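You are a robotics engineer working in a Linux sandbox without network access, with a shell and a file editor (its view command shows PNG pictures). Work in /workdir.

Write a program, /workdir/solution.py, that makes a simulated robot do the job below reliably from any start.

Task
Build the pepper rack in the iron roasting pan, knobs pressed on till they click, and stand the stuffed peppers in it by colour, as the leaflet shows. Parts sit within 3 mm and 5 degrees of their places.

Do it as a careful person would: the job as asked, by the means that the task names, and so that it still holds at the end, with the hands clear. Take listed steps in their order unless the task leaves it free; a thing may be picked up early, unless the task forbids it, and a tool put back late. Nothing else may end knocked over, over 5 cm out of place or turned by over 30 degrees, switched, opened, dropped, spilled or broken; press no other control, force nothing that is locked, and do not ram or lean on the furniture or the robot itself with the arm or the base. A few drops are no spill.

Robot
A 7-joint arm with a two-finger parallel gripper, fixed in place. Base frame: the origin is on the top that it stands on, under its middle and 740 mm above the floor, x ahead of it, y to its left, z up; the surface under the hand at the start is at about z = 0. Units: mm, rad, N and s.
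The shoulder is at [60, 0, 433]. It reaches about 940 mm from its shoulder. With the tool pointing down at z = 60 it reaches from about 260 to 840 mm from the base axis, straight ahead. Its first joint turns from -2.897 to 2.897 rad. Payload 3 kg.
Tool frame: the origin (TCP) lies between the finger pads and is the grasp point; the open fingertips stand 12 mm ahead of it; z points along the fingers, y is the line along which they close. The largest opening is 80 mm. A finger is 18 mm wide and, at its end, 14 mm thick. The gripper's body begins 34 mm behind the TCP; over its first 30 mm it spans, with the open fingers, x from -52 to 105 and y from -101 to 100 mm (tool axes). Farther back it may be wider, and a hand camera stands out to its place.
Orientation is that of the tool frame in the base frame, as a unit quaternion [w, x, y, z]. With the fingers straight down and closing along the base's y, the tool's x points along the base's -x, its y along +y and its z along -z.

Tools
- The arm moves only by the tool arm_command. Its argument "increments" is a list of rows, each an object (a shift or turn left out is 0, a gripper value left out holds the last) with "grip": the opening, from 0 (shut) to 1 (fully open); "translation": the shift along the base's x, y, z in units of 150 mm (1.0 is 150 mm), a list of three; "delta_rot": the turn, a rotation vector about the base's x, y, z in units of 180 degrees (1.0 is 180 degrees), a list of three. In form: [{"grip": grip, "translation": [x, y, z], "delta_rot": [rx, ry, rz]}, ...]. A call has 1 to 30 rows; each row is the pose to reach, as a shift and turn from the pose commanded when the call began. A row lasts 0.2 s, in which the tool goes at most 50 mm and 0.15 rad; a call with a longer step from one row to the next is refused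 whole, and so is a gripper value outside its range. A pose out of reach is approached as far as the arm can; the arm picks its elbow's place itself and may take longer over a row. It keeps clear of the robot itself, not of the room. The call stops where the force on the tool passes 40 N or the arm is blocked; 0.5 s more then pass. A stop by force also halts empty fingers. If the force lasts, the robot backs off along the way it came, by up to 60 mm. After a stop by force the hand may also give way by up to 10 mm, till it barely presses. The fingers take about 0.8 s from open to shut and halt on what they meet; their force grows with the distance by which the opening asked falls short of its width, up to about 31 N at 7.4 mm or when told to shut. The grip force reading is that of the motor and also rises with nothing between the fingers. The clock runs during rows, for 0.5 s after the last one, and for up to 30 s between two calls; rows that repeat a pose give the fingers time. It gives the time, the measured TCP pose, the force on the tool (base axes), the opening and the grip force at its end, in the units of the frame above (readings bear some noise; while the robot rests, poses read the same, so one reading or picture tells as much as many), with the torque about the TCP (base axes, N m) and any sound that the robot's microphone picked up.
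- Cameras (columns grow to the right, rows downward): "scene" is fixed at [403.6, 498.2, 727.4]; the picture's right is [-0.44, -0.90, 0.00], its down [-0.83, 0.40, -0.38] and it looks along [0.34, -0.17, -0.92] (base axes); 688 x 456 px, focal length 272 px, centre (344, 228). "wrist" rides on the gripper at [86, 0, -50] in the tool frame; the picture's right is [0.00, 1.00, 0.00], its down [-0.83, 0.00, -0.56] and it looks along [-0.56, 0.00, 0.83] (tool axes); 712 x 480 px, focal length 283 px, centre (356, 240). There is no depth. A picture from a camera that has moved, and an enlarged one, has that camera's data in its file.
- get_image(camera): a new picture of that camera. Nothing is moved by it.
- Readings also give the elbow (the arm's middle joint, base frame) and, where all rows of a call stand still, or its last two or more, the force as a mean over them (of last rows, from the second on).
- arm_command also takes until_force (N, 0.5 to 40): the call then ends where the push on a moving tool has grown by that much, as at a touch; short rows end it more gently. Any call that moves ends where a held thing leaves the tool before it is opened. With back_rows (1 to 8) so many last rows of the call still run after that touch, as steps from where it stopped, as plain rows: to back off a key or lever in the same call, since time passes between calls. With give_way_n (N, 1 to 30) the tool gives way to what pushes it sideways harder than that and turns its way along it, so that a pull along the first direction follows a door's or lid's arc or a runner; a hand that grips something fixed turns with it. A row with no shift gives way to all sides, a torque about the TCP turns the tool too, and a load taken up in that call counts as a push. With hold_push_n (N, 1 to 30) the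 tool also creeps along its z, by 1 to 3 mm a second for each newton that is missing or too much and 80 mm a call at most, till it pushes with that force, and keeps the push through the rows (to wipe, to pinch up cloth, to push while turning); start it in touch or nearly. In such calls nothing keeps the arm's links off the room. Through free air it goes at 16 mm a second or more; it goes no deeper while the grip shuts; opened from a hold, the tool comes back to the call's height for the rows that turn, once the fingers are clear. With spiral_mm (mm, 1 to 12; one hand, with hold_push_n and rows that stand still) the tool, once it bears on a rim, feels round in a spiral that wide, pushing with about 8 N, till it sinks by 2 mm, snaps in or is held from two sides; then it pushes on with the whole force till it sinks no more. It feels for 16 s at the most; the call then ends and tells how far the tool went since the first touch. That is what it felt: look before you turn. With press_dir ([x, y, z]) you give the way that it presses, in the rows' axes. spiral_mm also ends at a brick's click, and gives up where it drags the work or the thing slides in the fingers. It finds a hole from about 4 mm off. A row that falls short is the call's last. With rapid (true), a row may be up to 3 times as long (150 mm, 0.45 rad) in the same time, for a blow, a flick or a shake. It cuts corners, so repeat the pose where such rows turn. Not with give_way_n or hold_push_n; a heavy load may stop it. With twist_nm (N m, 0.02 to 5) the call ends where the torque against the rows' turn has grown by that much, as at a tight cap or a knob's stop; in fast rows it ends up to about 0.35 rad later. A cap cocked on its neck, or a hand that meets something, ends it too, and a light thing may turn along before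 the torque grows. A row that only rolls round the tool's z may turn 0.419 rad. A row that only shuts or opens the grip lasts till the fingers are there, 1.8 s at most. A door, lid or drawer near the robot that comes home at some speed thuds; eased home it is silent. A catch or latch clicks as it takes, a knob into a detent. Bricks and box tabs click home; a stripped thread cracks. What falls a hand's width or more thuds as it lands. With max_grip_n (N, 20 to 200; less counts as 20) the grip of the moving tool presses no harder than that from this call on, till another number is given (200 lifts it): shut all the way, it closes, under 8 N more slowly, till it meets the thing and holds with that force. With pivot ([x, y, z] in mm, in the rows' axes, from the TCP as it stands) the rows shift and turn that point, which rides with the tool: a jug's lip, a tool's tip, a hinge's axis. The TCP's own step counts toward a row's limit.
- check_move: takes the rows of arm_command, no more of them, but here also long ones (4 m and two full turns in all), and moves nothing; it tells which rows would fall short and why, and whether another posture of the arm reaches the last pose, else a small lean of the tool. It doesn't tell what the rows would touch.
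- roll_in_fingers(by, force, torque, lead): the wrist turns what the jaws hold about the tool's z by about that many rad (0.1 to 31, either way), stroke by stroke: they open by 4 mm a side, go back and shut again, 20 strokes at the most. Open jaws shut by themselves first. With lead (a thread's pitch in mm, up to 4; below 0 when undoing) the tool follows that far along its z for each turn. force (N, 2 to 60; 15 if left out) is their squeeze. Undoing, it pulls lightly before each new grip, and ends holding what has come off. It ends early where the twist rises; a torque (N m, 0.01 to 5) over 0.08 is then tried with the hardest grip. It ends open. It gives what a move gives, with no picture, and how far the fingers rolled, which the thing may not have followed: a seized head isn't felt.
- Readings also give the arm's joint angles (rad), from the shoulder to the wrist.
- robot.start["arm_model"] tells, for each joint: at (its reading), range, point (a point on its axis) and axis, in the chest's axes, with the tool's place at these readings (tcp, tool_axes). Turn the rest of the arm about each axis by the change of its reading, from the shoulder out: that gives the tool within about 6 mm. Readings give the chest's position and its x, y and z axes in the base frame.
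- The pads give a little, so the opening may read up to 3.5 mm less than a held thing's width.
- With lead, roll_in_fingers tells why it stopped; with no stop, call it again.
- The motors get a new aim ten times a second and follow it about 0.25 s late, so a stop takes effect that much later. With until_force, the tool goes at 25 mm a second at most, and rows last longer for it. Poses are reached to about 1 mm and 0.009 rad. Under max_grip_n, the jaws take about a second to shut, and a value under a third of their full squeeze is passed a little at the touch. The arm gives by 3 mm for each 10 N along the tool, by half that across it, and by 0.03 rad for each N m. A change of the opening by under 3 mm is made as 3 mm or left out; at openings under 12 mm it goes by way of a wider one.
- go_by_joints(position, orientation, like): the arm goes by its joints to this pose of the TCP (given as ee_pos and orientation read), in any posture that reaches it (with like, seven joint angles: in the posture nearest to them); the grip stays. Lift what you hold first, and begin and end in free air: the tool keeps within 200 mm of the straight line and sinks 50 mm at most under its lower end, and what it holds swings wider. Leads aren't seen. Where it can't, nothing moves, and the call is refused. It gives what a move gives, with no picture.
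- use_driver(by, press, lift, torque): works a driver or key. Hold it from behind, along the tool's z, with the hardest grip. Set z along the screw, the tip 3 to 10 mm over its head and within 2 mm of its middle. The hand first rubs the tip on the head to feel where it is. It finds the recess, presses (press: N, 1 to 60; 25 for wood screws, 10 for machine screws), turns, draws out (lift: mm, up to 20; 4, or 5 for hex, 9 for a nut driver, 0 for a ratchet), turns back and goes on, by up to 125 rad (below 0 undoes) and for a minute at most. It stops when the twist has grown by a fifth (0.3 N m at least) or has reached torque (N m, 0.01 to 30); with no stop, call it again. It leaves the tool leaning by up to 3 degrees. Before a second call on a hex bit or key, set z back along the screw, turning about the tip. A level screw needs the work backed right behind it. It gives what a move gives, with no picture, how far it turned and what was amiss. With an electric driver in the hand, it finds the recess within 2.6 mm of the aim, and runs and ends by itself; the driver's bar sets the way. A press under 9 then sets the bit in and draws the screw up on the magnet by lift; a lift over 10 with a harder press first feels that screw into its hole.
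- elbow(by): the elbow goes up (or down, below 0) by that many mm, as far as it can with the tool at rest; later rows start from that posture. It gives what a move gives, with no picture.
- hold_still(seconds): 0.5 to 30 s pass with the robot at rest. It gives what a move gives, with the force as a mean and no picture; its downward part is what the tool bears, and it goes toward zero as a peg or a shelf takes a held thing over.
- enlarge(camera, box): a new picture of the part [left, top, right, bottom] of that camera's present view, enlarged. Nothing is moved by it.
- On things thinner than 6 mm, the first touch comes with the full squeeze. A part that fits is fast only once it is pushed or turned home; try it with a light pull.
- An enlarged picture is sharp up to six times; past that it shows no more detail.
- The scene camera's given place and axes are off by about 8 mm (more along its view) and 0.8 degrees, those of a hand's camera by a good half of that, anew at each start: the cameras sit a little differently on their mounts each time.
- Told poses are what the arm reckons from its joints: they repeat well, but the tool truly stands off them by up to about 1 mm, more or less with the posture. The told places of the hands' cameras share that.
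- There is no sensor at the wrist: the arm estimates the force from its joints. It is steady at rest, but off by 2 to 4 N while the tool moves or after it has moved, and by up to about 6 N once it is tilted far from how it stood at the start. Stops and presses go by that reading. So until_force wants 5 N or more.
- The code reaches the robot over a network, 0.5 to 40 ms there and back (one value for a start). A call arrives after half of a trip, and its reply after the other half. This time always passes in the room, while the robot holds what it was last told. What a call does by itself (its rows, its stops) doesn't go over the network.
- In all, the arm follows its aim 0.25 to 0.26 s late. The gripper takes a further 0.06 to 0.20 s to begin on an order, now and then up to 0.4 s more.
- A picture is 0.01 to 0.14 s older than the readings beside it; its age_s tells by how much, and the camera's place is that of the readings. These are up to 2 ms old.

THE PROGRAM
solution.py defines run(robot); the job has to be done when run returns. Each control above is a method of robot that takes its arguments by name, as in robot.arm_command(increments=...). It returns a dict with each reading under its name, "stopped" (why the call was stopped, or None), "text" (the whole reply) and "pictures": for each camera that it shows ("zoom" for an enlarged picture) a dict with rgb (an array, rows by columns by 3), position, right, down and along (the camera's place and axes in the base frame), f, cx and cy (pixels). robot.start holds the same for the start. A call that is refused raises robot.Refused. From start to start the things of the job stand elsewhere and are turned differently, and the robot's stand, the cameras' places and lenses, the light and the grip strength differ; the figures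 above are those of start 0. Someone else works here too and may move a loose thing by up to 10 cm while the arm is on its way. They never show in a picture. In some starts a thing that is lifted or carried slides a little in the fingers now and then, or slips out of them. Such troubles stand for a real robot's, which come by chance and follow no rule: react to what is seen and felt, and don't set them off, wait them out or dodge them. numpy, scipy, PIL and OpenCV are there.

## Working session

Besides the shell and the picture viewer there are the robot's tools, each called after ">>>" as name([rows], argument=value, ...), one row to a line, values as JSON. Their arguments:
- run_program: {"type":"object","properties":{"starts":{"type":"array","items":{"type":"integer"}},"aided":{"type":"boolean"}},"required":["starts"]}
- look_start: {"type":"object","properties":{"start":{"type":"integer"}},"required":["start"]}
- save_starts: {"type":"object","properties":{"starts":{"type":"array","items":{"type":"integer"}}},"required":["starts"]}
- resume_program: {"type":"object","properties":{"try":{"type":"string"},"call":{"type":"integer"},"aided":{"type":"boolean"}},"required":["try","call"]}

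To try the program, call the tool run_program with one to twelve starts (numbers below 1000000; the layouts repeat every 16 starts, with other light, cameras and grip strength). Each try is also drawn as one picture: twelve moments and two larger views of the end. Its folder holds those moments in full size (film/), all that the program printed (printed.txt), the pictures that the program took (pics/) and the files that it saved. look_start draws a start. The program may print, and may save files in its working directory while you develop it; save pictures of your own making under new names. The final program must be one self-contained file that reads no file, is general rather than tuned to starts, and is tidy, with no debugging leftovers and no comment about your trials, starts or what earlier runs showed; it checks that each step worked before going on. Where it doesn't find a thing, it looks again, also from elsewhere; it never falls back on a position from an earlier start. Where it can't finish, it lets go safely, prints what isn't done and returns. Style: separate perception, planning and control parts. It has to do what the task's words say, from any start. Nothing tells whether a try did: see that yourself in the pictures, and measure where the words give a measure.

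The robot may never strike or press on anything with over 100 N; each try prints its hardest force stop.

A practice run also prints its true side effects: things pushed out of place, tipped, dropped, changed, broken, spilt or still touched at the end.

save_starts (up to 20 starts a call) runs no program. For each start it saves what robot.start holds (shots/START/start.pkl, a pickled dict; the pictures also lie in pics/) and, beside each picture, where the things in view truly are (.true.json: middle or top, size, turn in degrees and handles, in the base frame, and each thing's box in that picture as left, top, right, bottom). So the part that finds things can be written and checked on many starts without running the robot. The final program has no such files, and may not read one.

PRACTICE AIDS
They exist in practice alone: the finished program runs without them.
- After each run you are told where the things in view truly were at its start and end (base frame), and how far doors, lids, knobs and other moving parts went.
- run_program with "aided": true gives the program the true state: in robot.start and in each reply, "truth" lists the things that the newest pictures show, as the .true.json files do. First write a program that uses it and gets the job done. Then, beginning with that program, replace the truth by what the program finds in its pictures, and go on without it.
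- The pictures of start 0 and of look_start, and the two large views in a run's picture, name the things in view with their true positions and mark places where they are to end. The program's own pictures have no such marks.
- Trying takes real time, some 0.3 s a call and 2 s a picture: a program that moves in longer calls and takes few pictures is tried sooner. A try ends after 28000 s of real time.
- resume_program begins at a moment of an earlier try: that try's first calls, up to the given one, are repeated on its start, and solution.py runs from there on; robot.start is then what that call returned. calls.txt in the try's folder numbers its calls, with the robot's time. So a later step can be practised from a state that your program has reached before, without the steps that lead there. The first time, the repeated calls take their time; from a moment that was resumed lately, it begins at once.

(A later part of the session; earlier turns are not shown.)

```bash
cd /workdir && cat src/20_things.py
```

```text
# ========================================================================== the things of the job

PAN_FLOOR, PAN_TOP, PLATE_TOP, PIN_X = 5.0, 20.0, 2.7, 114.0
BOARD_TOP, HOLDER_HEIGHT = 8.0, 14.0
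RACK_HEIGHT = PAN_FLOOR + 40.0
HOLES = {"yellow": [(-50, 0), (0, 0), (50, 0)],
         "green": [(x, y) for x in (-25, 25) for y in (-44, 44)],
         "red": [(x, y) for x in (-75, 75) for y in (-44, 44)]}
ALL_HOLES = [hole for holes in HOLES.values() for hole in holes]
PEPPER_PROFILE = [(0, 4), (5, 6.3), (10, 8), (20, 10.6), (30, 12.2), (40, 13.3), (50, 14), (60, 14.2),
                  (64, 14), (67, 13), (69, 10.5), (70, 8)]
KNOB_CAP = [(19.5, 13), (21, 14), (27.3, 14), (29, 13.6), (30.4, 12.6), (31.5, 11.2), (32.2, 9.5), (32.4, 8)]
KNOB_STEM = [(0, 11.9), (19.5, 11.9)]
LOOSE_PLAY = (2, 0.7, 2, 0, 0.12, 0)
TOLERANCE = 3.0

# Cues weigh the logarithms of red, green and blue so that a thing scores higher than what is beside it.
BRIGHT, DARK, STEEL, BLUE = (0.2, 0.3, 0.5), (-0.33, -0.33, -0.33), (-0.5, 0, 1), (0, 0, 1)
REDDISH = (1, -1.5, 0.5)
SKIN_CUES = {"yellow": (0, 1, -1), "red": (1, -1, 0), "green": (-0.75, 1, -0.25)}


class Rim:
    """Sharp edges of a flat face, as level loops in the frame `face` that have the material on their left.
    Edges that run along x get `crowding` times their share of the points."""

    def __init__(self, loops, count, cue, face=np.eye(4), sunk=False, crowding=1):
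        samples = [along(loop, count, loop * (crowding, 1, 1)) for loop in loops]
        points, tangents = map(np.concatenate, zip(*samples))
        self.points, self.tangents, self.normal = transform(face, points), tangents @ face[:3, :3].T, face[:3, 2]
        self.cue, self.sunk = cue, sunk

    def trace(self, pose, view):
        """Points and tangents of the edges that show. A hole's far rim merges with its wall."""
        sight = transform(inverse(pose), view.eye) - self.points
        shown = sight @ self.normal > 0.25 * norm(sight, axis=1)
        if self.sunk:
            shown &= (sight * np.cross(self.tangents, self.normal)).sum(1) < 0.1 * sight @ self.normal
        return self.points[shown], self.tangents[shown]


class Silhouette:
    """The outline of a thing made of convex pieces, each given by its surface points."""

    def __init__(self, pieces, count, cue=None):
        self.pieces, self.count, self.cue = pieces, count, cue

    def trace(self, pose, view):
        pixels = [view.project(transform(pose, piece)).astype(np.float32) for piece in self.pieces]
        corners = [cv2.convexHull(uv, clockwise=True, returnPoints=False)[:, 0] for uv in pixels]
        traced = []
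        for own, piece in enumerate(self.pieces):
            points, tangents = along(piece[corners[own]], self.count, pixels[own][corners[own]])
            outer = np.ones(len(points), bool)
            for other in set(range(len(self.pieces))) - {own}:
                polygon = pixels[other][corners[other]]
                outer &= [cv2.pointPolygonTest(polygon, tuple(uv), True) < -1
                          for uv in view.project(transform(pose, points)).tolist()]
            traced.append((points[outer], tangents[outer]))
        return tuple(map(np.concatenate, zip(*traced)))


class Probes:
    """Pairs of spots, one on a thing and one beside it, by whose contrast it is searched for."""

    def __init__(self, loops, count, gap, cue, scale=0.25, face=np.eye(4)):
        points, tangents = map(np.concatenate, zip(*[along(loop, count) for loop in loops]))
        outward = np.cross(tangents, (0, 0, 1))
        self.spots = np.stack([transform(face, points + side * gap * outward) for side in (-1, 1)])
        self.gap, self.cue, self.scale = gap, cue, scale


@dataclass(eq=False)
class Fallen:
    """How a part that has fallen is searched for and taken: its probes, the turns (degrees, about x and y)
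    and heights of its middle that are tried, the moves that leave it looking much the same, its grasps,
    and its pose when it lies on a level top with its weight over the origin."""
    probes: Probes
    tips: list
    heights: range
    lookalikes: list
    grasps: list
    lying: np.ndarray = None


@dataclass(eq=False)
class Grasp:
    """A way to hold a part: the tool's pose in the part's frame, and the fingers' opening before it is taken,
    on it and to let it go. `play` is how far it may shift and turn between the pads; None where that does
    no harm. To ease the hand's lean, it may be let go at a slant and some height, from where it tips into place."""
    tool: np.ndarray
    opening: float
    width: float
    release: float
    cost: float
    play: tuple
    slant: np.ndarray = None
    lift: float = 0.0

    def placings(self, poses, tool):
        """The poses of the tool, which is at `tool` in the part's frame, that leave the part at these poses."""
        return raised(poses @ (tool if self.slant is None else self.slant @ tool), self.lift)


@dataclass(eq=False)
class Kind:
    """What is known of one kind of thing. Its frame is upright, with the origin at its foot. A part is carried
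    `hover` above its place, lined up at the heights of its `pauses` and pushed home to within `home_gap`."""
    name: str
    blocks: list
    pieces: list
    edges: list
    probes: Probes
    rest_height: float = 0.0
    least_merit: float = 0.5
    round: bool = False
    hides_its_edges: bool = False
    all_edges: list = field(default_factory=list)
    fallen: Fallen = None
    grasps: list = field(default_factory=list)
    holder: list = field(default_factory=list)
    hover: float = 70.0
    pauses: tuple = (28.0,)
    squeeze: float = 200.0
    push: float = 10.0
    home_gap: float = 11.0

    @property
    def turns(self):
        """The turns about its upright axis that leave it as it is."""
        return np.array([level(yaw=yaw) for yaw in np.radians(range(0, 360, 15 if self.round else 180))])

    @property
    def middle(self):
        heights = np.concatenate(self.pieces)[:, 2]
        return np.array([0, 0, (heights.min() + heights.max()) / 2])


def box_corners(xs, ys, zs):
    return np.array([(x, y, z) for x in xs for y in ys for z in zs], float)


def grasps_at(point, headings, leans, openings, cost=0.0, play=(0.15, 0.15, 1, 0, 0, 0), face=np.eye(4)):
    """Grasps about one point, from above a face; the more the hand leans, the more it costs."""
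    return [Grasp(face @ tool_pose(point, *np.radians([heading, lean])), *openings, cost + abs(lean) / 25, play)
            for heading in headings for lean in leans]


def side_grasps(height, leans, overlap, openings, cost=0.0, play=LOOSE_PLAY, slant=0, lift=0.0):
    """Grasps on a point of a part's axis, with the fingertips `overlap` beyond it."""
    return [Grasp(tool_pose((0, 0, height), 0, np.radians(lean)) @ level(z=overlap - 12), *openings,
                  cost + (abs(lean) - slant) / 40, play,
                  turn_about(17, (0, np.radians(slant) * np.sign(lean), 0)) if slant else None, lift)
            for lean in leans]


def both_ways(angles):
    return [side * angle for side in (-1, 1) for angle in angles]


def flank(height):
    """A frame on a part's axis whose z points out of the part's side."""
    return frame((0, 0, height), (0, np.pi / 2, 0))


def end_for_end(height):
    return turn_about(height, (np.pi, 0, 0))


def lying(tilt, balance, height):
    """The pose of a part that is tilted (degrees), with a point of its axis at some height over the origin."""
    return frame((0, 0, height), (0, np.radians(tilt), 0)) @ level(z=-balance)


def hole_loops(z):
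    return [circle(15.85, z, hole)[::-1] for hole in ALL_HOLES]


def make_pan():
    wall = np.concatenate([outline(134, 79, 11.5, 0), outline(135, 80, 12.4, 16.3), outline(134, 79, 11.4, 18.7),
                           outline(131.8, 76.8, 9.2, 20)])
    blocks = [Block((-135, 135), (-80, 80), (0, PAN_FLOOR), corner=12)]
    for side in (-1, 1):
        blocks += [Block((-135, 135), (72 * side, 80 * side), (0, 20)),
                   Block((104 * side, 135 * side), (-80, 80), (0, 20))]
    return Kind("pan", blocks, [wall], [Silhouette([wall], 160, DARK)],
                Probes([outline(135, 80, 12, 17)], 48, 10, DARK), least_merit=0.3)


def make_leaflet():
    """An A3 card that leans back on a prop; the origin is the middle of its lower edge. The wall is
    behind it, askew by up to ten degrees."""
    slope = frame(turn=(np.radians(60), 0, 0))
    sheet = outline(210, 148.5, 0.5, 0) + (0, 152.5, 0)
    blocks = [Block((-214, 214), (0, 305), (-25, 3), pose=slope), Block((-214, 214), (120, 200), (0, 200)),
              Block((-214, 214), (45, 120), (0, 75))]
    blocks += [Block((0, 900 * side), (0, 600), (0, 900), pose=level(y=185, yaw=-side * np.radians(10)))
               for side in (-1, 1)]
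    return Kind("leaflet", blocks, [transform(slope, sheet)], [Rim([sheet], 140, BRIGHT, slope)],
                Probes([sheet], 48, 18, BRIGHT, face=slope), least_merit=0.3)


def make_leg():
    body = box_corners((-4, 4), (-55, 55), (0, 40))
    pin = turned_body([(40, 4), (55, 4), (60, 1.7)])
    top, side = outline(3.45, 54.4, 0.1, 40), outline(19.4, 54.4, 0.1, 4)
    sides = [flank(20), level(yaw=np.pi) @ flank(20)]
    all_edges = [Rim([top], 70, None, face, crowding=5) for face in (np.eye(4), end_for_end(20))]
    all_edges += [Rim([side], 90, None, face) for face in sides]
    all_edges += [Silhouette([pin], 44), Rim([circle(1.7, 60)], 14, None)]

    openings, flat, spinning = (28, 8, 24), (0, 0.15, 1, 0, 0, 0.01), (0, 0.15, 1, 0, 0, 0.08)
    grasps = []
    for point, cost in (((0, 0, 35), 0.0), ((0, 0, 43), 0.8), ((0, -25, 36), 1.5), ((0, 25, 36), 1.5)):
        grasps += grasps_at(point, [90], (0, -15, -30, -42, 15), openings, cost, flat)
    grasps += grasps_at((0, 0, 54), range(0, 180, 15), [0], openings, 3.0, spinning)
    grasps += grasps_at((0, 0, 56), range(0, 180, 15), [-15, -30], openings, 3.0, spinning)

    swinging = (2, 0.7, 2, 0, 0.12, 0.06)
    rescuing = side_grasps(53, [*range(-98, -49, 8), 42, 50, 58], 7, (18, 8, 18), 0.0, swinging)
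    for overlap, cost in ((4, 2.0), (2.5, 5.0)):
        rescuing += side_grasps(51.5, range(-114, -65, 8), overlap, (18, 8, 18), cost, swinging)
    for shift in (-38, -20, 20, 38):
        for height, leans, cost in ((9, [0], 0.0), (11.5, (0, -15, 15), 1.0), (13, (-30, -42, 25), 1.0)):
            for skew in (0, -0.15, 0.15):
                rescuing += grasps_at((0, shift, height), (-90, 90), leans, (49, 40, 49),
                                      cost + abs(shift) / 20 + 20 * abs(skew), (2, 0.7, 2, abs(skew), 0.12, 0),
                                      sides[0] @ frame(turn=(0, skew, 0)))
    tips = [(0, 65), (0, 90), (0, 115), (0, 0), (16, 0), (-16, 0)]
    fallen = Fallen(Probes([side], 32, 6, STEEL, 0.15, sides[0]), tips, range(4, 50, 10),
                    [end_for_end(20)], grasps + rescuing, lying(90, 20.5, 4))
    return Kind("leg", [Block((-4, 4), (-55, 55), (0, 40)), post(4, (40, 60))], [body, pin],
                [Rim([top], 160, STEEL, crowding=3)], Probes([top], 32, 3.6, STEEL, 0.15), rest_height=BOARD_TOP,
                hides_its_edges=True, all_edges=all_edges, fallen=fallen, grasps=grasps,
                holder=[Block((-10, 10), (-62, 62), (-BOARD_TOP, HOLDER_HEIGHT))])


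def make_plate():
    spans = [((-128, 128), (-68, 68), (0, PLATE_TOP))]
    spans += [((-128, 128), (65 * side, 68 * side), (0, 13)) for side in (-1, 1)]
    wide, narrow, play = (80, 68.5, 80), (35, 18.5, 33), (0.5, 0.5, 2, 0.01, 0.02, 0.02)
    grasps = []
    for height, lean, cost in ((3, 0, 0.0), (4, -10, 1.0), (8, 0, 6.0), (12.2, 0, 8.0)):
        grasps += grasps_at((0, 0, height), [90], [lean], wide, cost, play)
    for shift in (-25, 25):
        grasps += grasps_at((shift, 0, 4), [90], (0, -10, -18), narrow, 2.5, play)
    probes = Probes(hole_loops(PLATE_TOP), 5, 7, BLUE)
    fallen = Fallen(probes, [(0, 0), (14, 0), (-14, 0), (0, 10), (0, -10)], range(7, 75, 11), [], grasps)
    return Kind("plate", [Block(*span) for span in spans], [box_corners(*span) for span in spans],
                [Rim(hole_loops(PLATE_TOP), 32, BLUE, sunk=True)], probes, rest_height=22.0, hides_its_edges=True,
                all_edges=[Rim(hole_loops(PLATE_TOP), 48, None, sunk=True)], fallen=fallen, grasps=grasps,
                holder=[Block((95 * side, 108 * side), (-76, 76), (-22, 0)) for side in (-1, 1)], hover=65.0)


def make_knob():
    pieces = [turned_body(KNOB_CAP), turned_body(KNOB_STEM)]
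    bore = Rim([circle(4.2, 0)[::-1]], 24, BRIGHT, end_for_end(0))
    grasps = grasps_at((0, 0, 25), [0], (0, -12, -24, -36), (46, 27, 40))
    rescuing = grasps_at((0, 0, 4), (-90, 90), [0], (44, 32, 42), 2.0, LOOSE_PLAY, flank(16))
    for slant in (0, 20):
        rescuing += side_grasps(24, both_ways(range(36, 110, 12)), 7, (40, 27, 38), slant / 20, slant=slant)
        rescuing += side_grasps(8, both_ways(range(126, 180, 12)), 8, (38, 24, 36), slant / 20, slant=slant)
    turns = [(turn, 0, 0) for turn in np.arange(1, 8) * np.pi / 4] + [(0, np.pi / 2, 0), (0, -np.pi / 2, 0)]
    fallen = Fallen(Probes([circle(15, 0)], 12, 7, REDDISH, 0.15, flank(16)), [(0, 90)],
                    range(14, 90, 10), [turn_about(16, turn) for turn in turns], grasps + rescuing, lying(84, 17, 13.6))
    return Kind("knob", [post(14, (19, 32)), post(12, (0, 19))], pieces, [Silhouette(pieces, 60)],
                Probes([circle(14.5, 27)], 12, 6.5, REDDISH, 0.15), rest_height=BOARD_TOP, round=True,
                all_edges=[Silhouette(pieces, 70), bore], fallen=fallen, grasps=grasps)


def make_pepper():
    body, filling = turned_body(PEPPER_PROFILE), circle(8.3, 68.8)
    section = [(height, side * radius, 0) for side in (-1, 1) for height, radius in PEPPER_PROFILE[::-side]]
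    openings = (39, 27, 34)
    grasps = []
    for height, leans, cost in ((62, (0, -12, -24, -32), 0.0), (66, (0, -12, -24, -32), 1.0), (70, (-36, -41), 2.5)):
        grasps += grasps_at((0, 0, height), [0], leans, openings, cost, None)
    rescuing = grasps_at((0, 0, 4), (-90, 90), [0], (80, 69, 78), 4.0, LOOSE_PLAY, flank(35))
    rescuing += side_grasps(56, both_ways(range(36, 122, 12)), 7, openings)
    rescuing += side_grasps(56, both_ways(range(48, 110, 12)), 7, openings, 1.5, slant=28, lift=20.0)
    fallen = Fallen(Probes([np.array(section, float)], 20, 6, None, 0.25, frame(turn=(0, -np.pi / 2, 0))),
                    [(0, 20), (0, 55), (0, 85)], range(12, 95, 10), [end_for_end(38)], grasps + rescuing,
                    lying(86, 45, 13.8))
    return Kind("pepper", [post(14.3, (40, 66)), post(12, (66, 70)), post(13, (20, 40)), post(10, (0, 20))], [body],
                [Rim([filling], 40, BLUE)], Probes([filling], 12, 3.2, BLUE, 0.5), rest_height=5.0, least_merit=0.3,
                round=True, all_edges=[Silhouette([body], 140), Rim([filling], 60, BLUE)], fallen=fallen, grasps=grasps,
                holder=[post(42, (-5, 30))], hover=85.0, pauses=(52.0, 9.0), squeeze=20.0, push=6.0, home_gap=22.0)


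PAN, LEAFLET, LEG, PLATE, KNOB, PEPPER = (make() for make in (make_pan, make_leaflet, make_leg, make_plate,
                                                              make_knob, make_pepper))

# The leaflet's steps: the kind of part, its colour, and its seats in the pan's frame.
STEPS = [(LEG, None, [level(x, 0, PAN_FLOOR) for x in (-PIN_X, PIN_X)]),
         (PLATE, None, [level(0, 0, RACK_HEIGHT)]),
         (KNOB, None, [level(x, 0, RACK_HEIGHT + 3) for x in (-PIN_X, PIN_X)])]
STEPS += [(PEPPER, colour, [level(x, y, PAN_FLOOR) for x, y in holes]) for colour, holes in HOLES.items()]

# The parts board, seen from under the plate's middle with the legs towards -y.
BOARD = Block((-140, 140), (-215, 85), (-BOARD_TOP, 0))

# The table, and the robot's own platform, column and pole.
STAND = [Block((-195, 149), (-131, 222), (0, 102)), post(82, (0, 420), x=60), post(45, (0, 900), x=-150, y=170)]
STAND_PIECES = [box_corners((-195, 149), (-131, 222), (67, 102)), turned_body([(100, 80), (240, 80)]) + (60, 0, 0)]
TABLE = Block((-2000, 2000), (-2000, 2000), (-200, 0))


def finger_spans(opening):
    """The pads and shanks of the fingers in the tool's frame."""
    spans = []
    for side in (-1, 1):
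        face = side * opening / 2
        spans += [((-9, 9), (face, face + side * 14.5), (-8, 12)),
                  ((-9, 9), (face + side * 4, face + side * 18), (-13, -8)),
                  ((-9, 9), (face + side * 6, face + side * 22), (-19, -13)),
                  ((-10, 10), (face + side * 6, face + side * 27), (-36, -19))]
    return spans


HAND = [Block((-22, 22), (-101, 101), (-50, -35), corner=15), Block((-30, 30), (-101, 101), (-100, -50), corner=20),
        Block((-52, -20), (-20, 20), (-88, -43.5)),
        Block((-16, 16), (-17, 17), (-32, -3), pose=frame((86, 0, -50), (0, np.radians(-34), 0))),
        Block((20, 100), (-10, 10), (-110, -70)), post(48, (-250, -100))]


@dataclass(eq=False)
class Thing:
    kind: Kind
    pose: np.ndarray
    colour: str = None

    @property
    def name(self):
        return f"{self.colour} {self.kind.name}" if self.colour else self.kind.name

    @property
    def middle(self):
        return transform(self.pose, self.kind.middle)

    @property
    def upright(self):
        return tilt_of(self.pose) < 0.01

    def blocks(self):
        return [block.under(self.pose) for block in self.kind.blocks]

    def pieces(self):
        return [transform(self.pose, piece) for piece in self.kind.pieces]


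@dataclass(eq=False)
class Spot:
    """A place for a part: a pose in the frame of the thing that it belongs to, else in the base frame."""
    kind: Kind
    offset: np.ndarray
    owner: Thing = None
    colour: str = None

    @property
    def pose(self):
        return self.offset if self.owner is None else self.owner.pose @ self.offset

    @property
    def poses(self):
        return self.pose @ self.kind.turns

    def bears(self, part, above=4.0):
        """Tells whether a part stands on this spot, or up to some height above it."""
        x, y, z = (part.pose - self.pose)[:3, 3]
        turned = norm(turn_between(nearest(self.poses, part.pose), part.pose))
        return (part.kind is self.kind and np.hypot(x, y) < TOLERANCE and -4 < z < above
                and turned < (0.2 if self.kind.round else 0.08))


@dataclass(eq=False)
class Hold:
    """A part in the fingers, with its pose in the tool's frame as it was taken and as it is now."""
    part: Thing
    grasp: Grasp
    taken: np.ndarray

    def __post_init__(self):
        self.pose = self.taken

    def points(self):
        return np.concatenate([block.under(self.pose).surface(8) for block in self.part.kind.blocks])


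class World:
    """Where the program believes that things are."""

    def __init__(self):
        self.forget()

    def forget(self):
        self.pan = None
        self.leaflet = None
        self.steps = []
        self.built = {}
        self.loose = []
        self.lost = []
        self.hold = None
        self.board = None
        self.holders = []
        self.homes = []

    def set_pan(self, pan):
        self.pan = pan
        self.steps = [[Spot(kind, seat, pan, colour) for seat in seats] for kind, colour, seats in STEPS]

    def set_board(self, plate, leg):
        far_side = transform(inverse(plate.pose), leg.middle)[1] > 0
        self.board = level(*plate.pose[:2, 3], BOARD_TOP, yaw_of(plate.pose) + np.pi * far_side)
        self.holders.append(BOARD.under(self.board))

    @property
    def rack(self):
        """The plate, once it is on its pins."""
        return next((part for part in self.built.values() if part.kind is PLATE), None)

    @property
    def bases(self):
        """The things that show where the pan is, the plainest first."""
        return [base for base in (self.rack, self.pan) if base is not None]

    def open_seats(self):
        """The empty seats of the first step that isn't done."""
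        return next(filter(None, ([seat for seat in step if seat not in self.built] for step in self.steps)), [])

    def things(self, *left_out):
        known = [self.pan, self.leaflet, *self.loose, *self.built.values()]
        return [thing for thing in known if thing is not None and thing not in left_out]

    def obstacles(self, *left_out):
        return [TABLE] + STAND + self.holders + [block for thing in self.things(*left_out) for block in thing.blocks()]

    def screens(self, *left_out):
        """The convex pieces that may hide things from a camera."""
        return STAND_PIECES + [piece for thing in self.things(*left_out) for piece in thing.pieces()]

    def supply(self, kind, colour=None):
        return [part for part in self.loose if part.kind is kind and colour in (None, part.colour)]

    def add(self, part):
        """Take note of a part that stands as it was laid out, and of what holds it."""
        self.loose.append(part)
        self.homes.append(Spot(part.kind, part.pose))
        self.holders += [block.under(part.pose) for block in part.kind.holder]

    def regain(self, part, pose):
        """A lost part has been found. It may stand in a seat, but a knob there has yet to be pressed."""
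        self.lost.remove(part)
        part.pose = pose
        for seat in (seat for step in self.steps for seat in step if seat not in self.built):
            if seat.bears(part) and seat.colour == part.colour and part.kind is not KNOB:
                self.built[seat], part.pose = part, seat.pose
                return
        self.loose.append(part)

    def lose(self, part):
        """A part is not where it was believed to be. Its pose stays, as the place to search round."""
        self.loose = [other for other in self.loose if other is not part]
        self.built = {seat: other for seat, other in self.built.items() if other is not part}
        self.lost.append(part)

    def move(self, thing, pose):
        """Take note of a thing's pose. The pan takes the built parts along, and so does the plate beyond its play."""
        if thing is self.rack and norm((pose - self.pan.pose)[:2, 3]) > TOLERANCE:
            self.move(self.pan, raised(pose, -RACK_HEIGHT))
        thing.pose = pose
        if thing is self.pan:
            for seat, part in self.built.items():
                part.pose = seat.pose

    def aim(self, spot):
        """Where to put a part on a spot. What goes through the plate is aimed halfway between its hole and its place
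        in the pan, as the plate has some play."""
        if self.rack is None or spot.owner is not self.pan:
            return spot.pose
        return (spot.pose + raised(self.rack.pose, -RACK_HEIGHT) @ spot.offset) / 2
```

```bash
cd /workdir && cat src/30_perception.py
```

```text
# ===================================================================================== perception

# How far a fitted pose may go from its first guess: shifts along and turns about three axes.
SLIDING = (20, 20, 0, 0, 0, 0.2)
SHIFTING = (20, 20, 0, 0, 0, 0)
NUDGED = (1, 1, 0, 0, 0, 0.02)
TUMBLING = (20, 20, 20, 0.4, 0.4, 0.4)
MOUNT_ERROR = (4, 4, 8, 0.015, 0.015, 0.015)
FIXED = (0, 0, 0, 0, 0, 0)
SKIN_SHADES = {"yellow": (-0.1, -0.25, -1.2), "red": (-0.35, -1.6, -1.5), "green": (-1.4, -1.05, -1.6), None: (0, 0, 0)}


def camera_pose(picture):
    """The told pose of a picture's camera: x right, y down, z along its view."""
    axes = np.array([picture["right"], picture["down"], picture["along"]], float).T
    return frame(picture["position"], Rotation.from_matrix(axes).as_rotvec())


class Camera:
    def __init__(self, mount):
        self.mount = mount


class View:
    """A picture, with the pose of its camera's carrier and a mask of the parts that can be used."""

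    def __init__(self, picture, camera, carrier):
        self.rgb = np.asarray(picture["rgb"], np.uint8)
        self.focal, self.centre = picture["f"], np.array([picture["cx"], picture["cy"]]) - 0.5
        self.camera, self.carrier = camera, carrier
        self.mask = np.zeros(self.rgb.shape[:2], np.uint8)
        self.mask[3:-3, 3:-3] = 1

    @property
    def pose(self):
        return self.carrier @ self.camera.mount

    @property
    def eye(self):
        return self.pose[:3, 3]

    def remounted(self, mount_error):
        view = copy.copy(self)
        view.camera = Camera(self.camera.mount @ mount_error)
        return view

    def project(self, points, mount_error=np.eye(4)):
        local = transform(inverse(self.pose @ mount_error), points)
        return self.centre + self.focal * local[..., :2] / np.maximum(local[..., 2:], 5)

    def scale_at(self, point):
        """Pixels per mm."""
        return self.focal / max(transform(inverse(self.pose), point)[2], 20)

    def without(self, pieces, above=-np.inf):
        """This view, less what these convex pieces hide of things at or below a height."""
        view = copy.copy(self)
        view.mask = self.mask.copy()
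        for piece in pieces:
            if piece[:, 2].max() > above + 2 and (transform(inverse(self.pose), piece)[:, 2] > 5).any():
                pixels = np.clip(self.project(np.maximum(piece, (-np.inf, -np.inf, above))), -2e4, 2e4)
                polygon = cv2.convexHull(pixels.astype(np.int32))
                cv2.fillConvexPoly(view.mask, polygon, 0)
                cv2.polylines(view.mask, [polygon], True, 0, 7)
        return view

    def lookup(self, image, pixels):
        height, width = self.mask.shape
        return image[np.clip(pixels[..., 1] + 0.5, 0, height - 1).astype(int),
                     np.clip(pixels[..., 0] + 0.5, 0, width - 1).astype(int)]

    def shows(self, points):
        return self.lookup(self.mask, self.project(points)) > 0

    def tone(self, cue):
        """The cue's value in each pixel, or NaN where the view can't be used."""
        tone = np.log(cv2.GaussianBlur(self.rgb.astype(np.float32), (0, 0), 0.7) + 10) @ np.float32(cue)
        return np.where(self.mask > 0, tone, np.float32(np.nan))


@dataclass
class Fit:
    """A fitted pose, the share of the edge points in view that bear it out, the count of those that do so
    strongly less a share of the others, and how far (mm) they leave it free to shift."""
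    pose: np.ndarray
    support: float
    evidence: float
    doubt: float
    mount_error: np.ndarray


def match_edge(edge, pose, view, screens, reach):
    """Look across a modelled edge, up to `reach` mm, for the step in the picture that it belongs to.
    Gives the model's points in view, the pixels found for them (NaN: none), the edge's normals and the
    strengths of the steps."""
    points, tangents = edge.trace(pose, view)
    placed = transform(pose, points)
    shown = view.without(screens, placed[:, 2].mean()).shows(placed) if len(points) else []
    if not np.any(shown):
        return np.zeros((0, 3)), np.zeros((0, 2)), np.zeros((0, 2)), np.zeros(0)
    points, tangents, placed = points[shown], tangents[shown], placed[shown]
    pixels = view.project(placed)
    direction = view.project(transform(pose, points + 0.05 * tangents)) - pixels
    direction /= norm(direction, axis=1, keepdims=True) + 1e-12
    normals = direction[:, ::-1] * (-1, 1)

    span = max(2.0, reach * view.scale_at(placed.mean(0)))
    steps = np.arange(-span - 3, span + 3.01, 0.5)
    profiles = 0
    for aside in (-1, 0, 1):
        spots = np.float32(pixels[:, None] + steps[:, None] * normals[:, None] + aside * direction[:, None])
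        samples = cv2.remap(view.rgb, spots, None, cv2.INTER_CUBIC, borderMode=cv2.BORDER_REPLICATE)
        profiles += (samples / 255) ** 2.2 / 3
    slopes = ndimage.gaussian_filter1d(profiles, 1.8, axis=1, order=1)
    slopes /= ndimage.gaussian_filter1d(profiles, 8, axis=1) + 0.004
    response = norm(slopes, axis=2) / 1.7 if edge.cue is None else -slopes @ edge.cue
    peaks = (response >= np.roll(response, 1, 1)) & (response > np.roll(response, -1, 1)) & (np.abs(steps) <= span)
    merit = np.where(peaks & (response > 0.012), response * np.exp(-0.5 * (steps / span) ** 2), 0)
    best = np.clip(merit.argmax(1), 1, len(steps) - 2)
    offsets = np.where(merit.max(1) > 0, steps[best], np.nan)

    # The dividing by brightness pulls a peak to its dark side; the plain slope tells where the step is.
    rows = np.arange(len(points))[:, None]
    plain = ndimage.gaussian_filter1d(profiles, 1.8, axis=1, order=1)
    plain = np.einsum("psc,pc->ps", plain, slopes[rows[:, 0], best])
    near = np.clip(best[:, None] + np.arange(-3, 4), 1, len(steps) - 2)
    top = near[rows[:, 0], plain[rows, near].argmax(1)]
    before, at, after = plain[rows, top[:, None] + (-1, 0, 1)].T
    vertex = 0.25 * (before - after) / np.minimum(before - 2 * at + after, -1e-12)
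    offsets += steps[top] - steps[best] + np.clip(vertex, -0.5, 0.5)
    return points, pixels + offsets[:, None] * normals, normals, merit.max(1)


def fit(edges, guess, views, screens=(), freedom=SLIDING, slack=4.0, pivot=None, mount_freedom=FIXED):
    """Move a pose till its edges lie on those in the views. It shifts along and turns about the axes
    of `pivot` (upright through its origin by default), and may be `slack` mm off at first."""
    pivot = level(*guess[:3, 3]) if pivot is None else pivot
    spread = np.r_[freedom, mount_freedom].astype(float)
    free = spread > 0

    def poses(values):
        change = np.zeros(12)
        change[free] = values * spread[free]
        return pivot @ frame(change[:3], change[3:6]) @ inverse(pivot) @ guess, frame(change[6:9], change[9:])

    def misses(values, matches):
        pose, mount_error = poses(values)
        return [((view.project(transform(pose, points), mount_error) - found) * normals).sum(1)
                for view, (points, found, normals, _) in matches]

    def residuals(values, matches):
        return np.r_[np.nan_to_num(np.concatenate(misses(values, matches))), 0.5 * values]

    values = np.zeros(free.sum())
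    rounds = [slack] + [reach for reach in (8, 4, 2, 1) if reach < slack] + [1]
    for reach in rounds:
        pose, mount_error = poses(values)
        matches = [(view, match_edge(edge, pose, view.remounted(mount_error), screens, reach))
                   for view in views for edge in edges]
        scale = np.mean([view.scale_at(pose[:3, 3]) for view in views])
        solution = least_squares(residuals, values, args=(matches,), loss="cauchy",
                                 f_scale=max(0.5, reach * scale / 4), max_nfev=12)
        values = solution.x
    pose, mount_error = poses(values)
    close = np.concatenate([np.abs(miss) < max(1.0, 0.5 * view.scale_at(pose[:3, 3]))
                            for miss, (view, _) in zip(misses(values, matches), matches)])
    slopes = solution.jac[:len(close)][close]
    deviations = np.sqrt(np.diag(inverse(slopes.T @ slopes + np.eye(len(values))))) * spread[free]
    strengths = np.concatenate([match[-1] for _, match in matches])
    evidence = (close * np.minimum(1, strengths / 0.06) - 0.3).sum()
    return Fit(pose, close.mean() if len(close) else 0.0, evidence, deviations.max(), mount_error)


def tones_for(probes, views, screens, pose):
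    """Each view with its picture of the probes' cue, less what is hidden at the probes' height."""
    height = transform(pose, probes.spots[0])[:, 2].mean()
    return [(view, view.without(screens, height).tone(probes.cue)) for view in views]


def contrast(probes, tones, pose, shifts, stride=1, caution=0.25):
    """How well the probes tell a thing from its surroundings (up to 1), for each level shift of a pose.
    With more caution, a thing that is only partly in view scores less."""
    spots = transform(pose, probes.spots[:, ::stride].reshape(-1, 3))
    total, count = 0.0, caution * len(spots) / 2
    for view, tone in tones:
        to_camera = inverse(view.pose)
        local = np.float32(transform(to_camera, spots)) + np.float32(shifts @ to_camera[:3, :2].T)[:, None]
        pixels = np.float32(view.centre) + view.focal * local[..., :2] / np.maximum(local[..., 2:], 5)
        on, beside = np.split(view.lookup(tone, pixels), 2, axis=1)
        votes = np.tanh((on - beside) / probes.scale)
        total, count = total + np.nansum(votes, axis=1), count + np.isfinite(votes).sum(1)
    return total / count


def search(probes, views, screens, stance, centres, yaws, count=1, apart=20.0):
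    """The best few (score, pose) among a stance turned to each yaw and shifted to each centre."""
    height = transform(stance, probes.spots[0])[:, 2].mean()
    tones = tones_for(probes, views, screens, stance)
    shown = [view.shows(np.c_[centres, np.full(len(centres), height)]) for view in views]
    centres = centres[np.flatnonzero(np.any(shown, axis=0))]
    if not len(centres):
        return []
    candidates = []
    for yaw in yaws:
        turned = level(yaw=yaw) @ stance
        rough = contrast(probes, tones, turned, centres, stride=max(1, probes.spots.shape[1] // 7))
        likely = centres[np.argsort(-rough)[:max(100, len(centres) // 40)]]
        candidates.append(np.c_[contrast(probes, tones, turned, likely), likely, np.full(len(likely), yaw)])
    candidates, best = np.concatenate(candidates), []
    while len(candidates) and len(best) < count:
        score, x, y, yaw = candidates[candidates[:, 0].argmax()]
        best.append((score, level(x, y, 0, yaw) @ stance))
        candidates = candidates[norm(candidates[:, 1:3] - (x, y), axis=1) > apart]
    return best


def colour_at(views, points):
    """The median logarithms of red, green and blue at these points."""
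    samples = np.concatenate([view.lookup(view.rgb, view.project(points))[view.shows(points)] for view in views])
    return np.median(np.log(samples + 10.0), axis=0) if len(samples) else np.zeros(3)


def pepper_colour(views, pose):
    """The skin's colour, judged against the pepper's own pale filling; None if it isn't a pepper's."""
    skin, filling = (colour_at(views, transform(pose, circle(radius, 68))) for radius in (11.5, 4))
    # A sheen on the skin weakens its shade.
    distances = {name: norm(skin - filling - np.outer(np.linspace(0.6, 1.2, 7), shade), axis=1).min()
                 for name, shade in SKIN_SHADES.items()}
    name = min(distances, key=distances.get)
    return name if distances[name] < 0.7 else None


def locate(thing, views, world, slack=4.0, mount_freedom=FIXED):
    """Fit a standing thing near where it is believed to be. Gives the fit and how clearly (up to 1) the
    views show the thing there."""
    kind, screens = thing.kind, world.screens(thing)
    result = fit(kind.edges, thing.pose, views, screens + thing.pieces() * kind.hides_its_edges,
                 SHIFTING if kind.round else SLIDING, slack, mount_freedom=mount_freedom)
    tones = tones_for(kind.probes, [view.remounted(result.mount_error) for view in views], screens, result.pose)
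    return result, contrast(kind.probes, tones, result.pose, np.zeros((1, 2)), caution=0.1)[0]


def is_sure(base, result):
    """Tells whether a fit of the pan or of the plate on it is very clear; for the pan, one of most of its outline."""
    return result.support > 0.85 and result.doubt < 0.25 and (base.kind is not PAN or result.evidence > 100)


def recognise_base(base, views, world, slack):
    """The pose of the pan or of the plate on it, if the views show it near where it is believed to be.
    Only a sure fit changes that belief, and the nearest counts."""
    borne_out = False
    for reach in (1.0, slack):
        result, _ = locate(base, views, world, reach)
        if is_sure(base, result):
            return result.pose
        shift = norm(transform(result.pose, base.kind.pieces[0]) - base.pieces()[0], axis=1).max()
        borne_out |= result.support > 0.65 and result.doubt < 0.6 and shift < TOLERANCE
    return base.pose if borne_out else None


def recognise(thing, views, world, slack=3.0):
    """The thing's pose, if the views plainly show it near where it is believed to be."""
    if thing in world.bases:
        return recognise_base(thing, views, world, slack)
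    if thing.upright:
        result, clearness = locate(thing, views, world, slack + 1)
        plain = result.support > 0.65 and result.doubt < 0.5 and (clearness > 0.3 or result.support > 0.9)
        if plain and (thing.kind is not PEPPER or pepper_colour(views, result.pose) == thing.colour):
            return result.pose
        if thing.kind is not LEG:
            return None
    result = fit(thing.kind.all_edges, thing.pose, views, world.screens(thing), NUDGED, slack + 1)
    return result.pose if result.support > 0.5 + 0.1 * thing.upright else None


def find(kind, views, world, centre, radius, count=1, mount_freedom=FIXED, foot=None):
    """Up to `count` standing things of a kind within a circle, the clearest first, each with its fit.
    They stand as they were laid out, unless the height of their foot is given."""
    foot = kind.rest_height if foot is None else foot
    gap, size = kind.probes.gap, norm(kind.probes.spots[0, :, :2], axis=1).max()
    # Half a turn is enough: the other half looks the same, or has the leaflet facing away from the robot.
    yaws = [0.0] if kind.round else np.arctan2(centre[1], centre[0]) - np.arange(0, np.pi, 1.2 * gap / size)
    centres = grid(centre, radius, 0.8 * gap)
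    for block in STAND + [block for thing in world.things() for block in thing.blocks()]:
        height = np.clip(block.pose[2, 3], foot + 2, foot + 2 * kind.middle[2])
        centres = centres[block.distance(np.c_[centres, np.full(len(centres), height)]) > 0]
    rated = []
    for score, pose in search(kind.probes, views, world.screens(), level(z=foot), centres, yaws, 2 * count + 2):
        if score > 0.3:
            result, clearness = locate(Thing(kind, pose), views, world, 1.2 * gap, mount_freedom)
            rated.append((clearness * result.support, Thing(kind, result.pose), result))
    found = []
    for merit, thing, result in sorted(rated, key=lambda entry: -entry[0]):
        if kind is PEPPER:
            thing.colour = pepper_colour(views, thing.pose)
        if merit > kind.least_merit and (kind is not PEPPER or thing.colour) \
                and all(block.distance(thing.middle) > 10 for other, _ in found for block in other.blocks()):
            found.append((thing, result))
    return found[:count]


def tidied(kind, pose):
    """A fitted pose, set upright if it is so within the fit's error. A round part that isn't gets a level y axis."""
    pieces = np.concatenate(kind.pieces) - kind.middle
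    yaw = np.arctan2(pose[1, 2], pose[0, 2]) if kind.round else yaw_of(pose)
    tilt = tilt_of(pose) if tilt_of(pose) * norm(pieces, axis=1).max() > 4 else 0.0
    if tilt and not kind.round:
        return pose
    return level(*transform(pose, kind.middle), yaw) @ frame(turn=(0, tilt, 0)) @ frame(-kind.middle)


def above_table(kind, pose):
    return transform(pose, np.concatenate(kind.pieces))[:, 2].min() > -8


def probes_for(part):
    """A part is told by its top, unless it has tipped over."""
    if part.kind is not KNOB and abs(part.pose[2, 0]) < 0.3 < part.pose[2, 2]:
        return part.kind.probes
    probes = copy.copy(part.kind.fallen.probes)
    probes.cue = probes.cue or SKIN_CUES[part.colour]
    return probes


def refit(part, views, world, slack):
    """Fit a part that may lie in any way, from its believed pose and from those that look like it.
    Gives the fit and how clearly (up to 1) the views show the part there."""
    kind, screens = part.kind, world.screens(part)
    freedom = np.multiply(TUMBLING, (1, 1, 1, 1, 1, not kind.round))
    fits = [fit(kind.all_edges, pose, views, screens, freedom, slack, pose @ frame(kind.middle))
            for pose in [part.pose] + [part.pose @ move for move in kind.fallen.lookalikes]]
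    odds = [1.2 if part.upright else 1.0] + [1.0] * len(kind.fallen.lookalikes)
    result = fits[np.argmax([one.evidence * weight * above_table(kind, one.pose) for one, weight in zip(fits, odds)])]
    if kind.round and tilt_of(result.pose) < 0.5:
        standing = level(*transform(result.pose, kind.middle)) @ frame(-kind.middle)
        upright = fit(kind.all_edges, standing, views, screens, (20, 20, 20, 0, 0, 0), 2.0)
        result = upright if upright.evidence > 0.9 * result.evidence else result
    result.pose = tidied(kind, result.pose)
    probes, pose = probes_for(Thing(kind, result.pose, part.colour)), result.pose
    if kind is KNOB:
        pose = frame(transform(pose, kind.middle), (0, np.pi / 2, 0)) @ frame(-kind.middle)
    return result, contrast(probes, tones_for(probes, views, screens, pose), pose, np.zeros((1, 2)))[0]


def find_fallen(part, views, world, centre, radius, ceiling):
    """The likeliest poses, in order, of a part that may lie in any way within a circle and below a ceiling."""
    kind, screens, candidates = part.kind, world.screens(part), []
    for tip, height in product(kind.fallen.tips, kind.fallen.heights):
        stance = frame((0, 0, height), np.radians([*tip, 0])) @ frame(-kind.middle)
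        if height < ceiling and above_table(kind, stance):
            probes = probes_for(Thing(kind, stance, part.colour))
            step = 1.4 * probes.gap / norm(probes.spots[0] - kind.middle, axis=1).max()
            yaws = [0.0] if kind is KNOB else np.arange(0, 2 * np.pi if kind is PEPPER else np.pi, step)
            candidates += search(probes, views, screens, stance, grid(centre, radius, 0.9 * probes.gap), yaws, 3)
    rated, tried = [], [other.middle for other in world.things() if other.kind is kind]
    known = len(tried)
    for score, pose in sorted(candidates, key=lambda candidate: -candidate[0]):
        guess = Thing(kind, pose, part.colour)
        if score > 0.2 and len(tried) < known + 20 and all(norm(guess.middle - other) > 12 for other in tried):
            tried.append(guess.middle)
            result, clearness = refit(guess, views, world, 1.3 * kind.fallen.probes.gap)
            rated.append((result.evidence * (clearness > 0.15), result.pose))
    return [pose for merit, pose in sorted(rated, key=lambda entry: -entry[0]) if merit > 15]


def fit_in_hand(hold, view):
    """Fit a held part, which may have slid down between the pads, to a view from the hand."""
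    tool, edges = view.carrier, hold.part.kind.all_edges
    pivot = level(*tool[:3, 3], tool_angles(tool)[0])
    fits = {drop: fit(edges, raised(tool @ hold.taken, -drop), [view], (), hold.grasp.play, 2.5, pivot)
            for drop in (0, 3, 6, 9)}
    return fits[max(fits, key=lambda drop: fits[drop].evidence * (1 - 0.012 * drop))]
```

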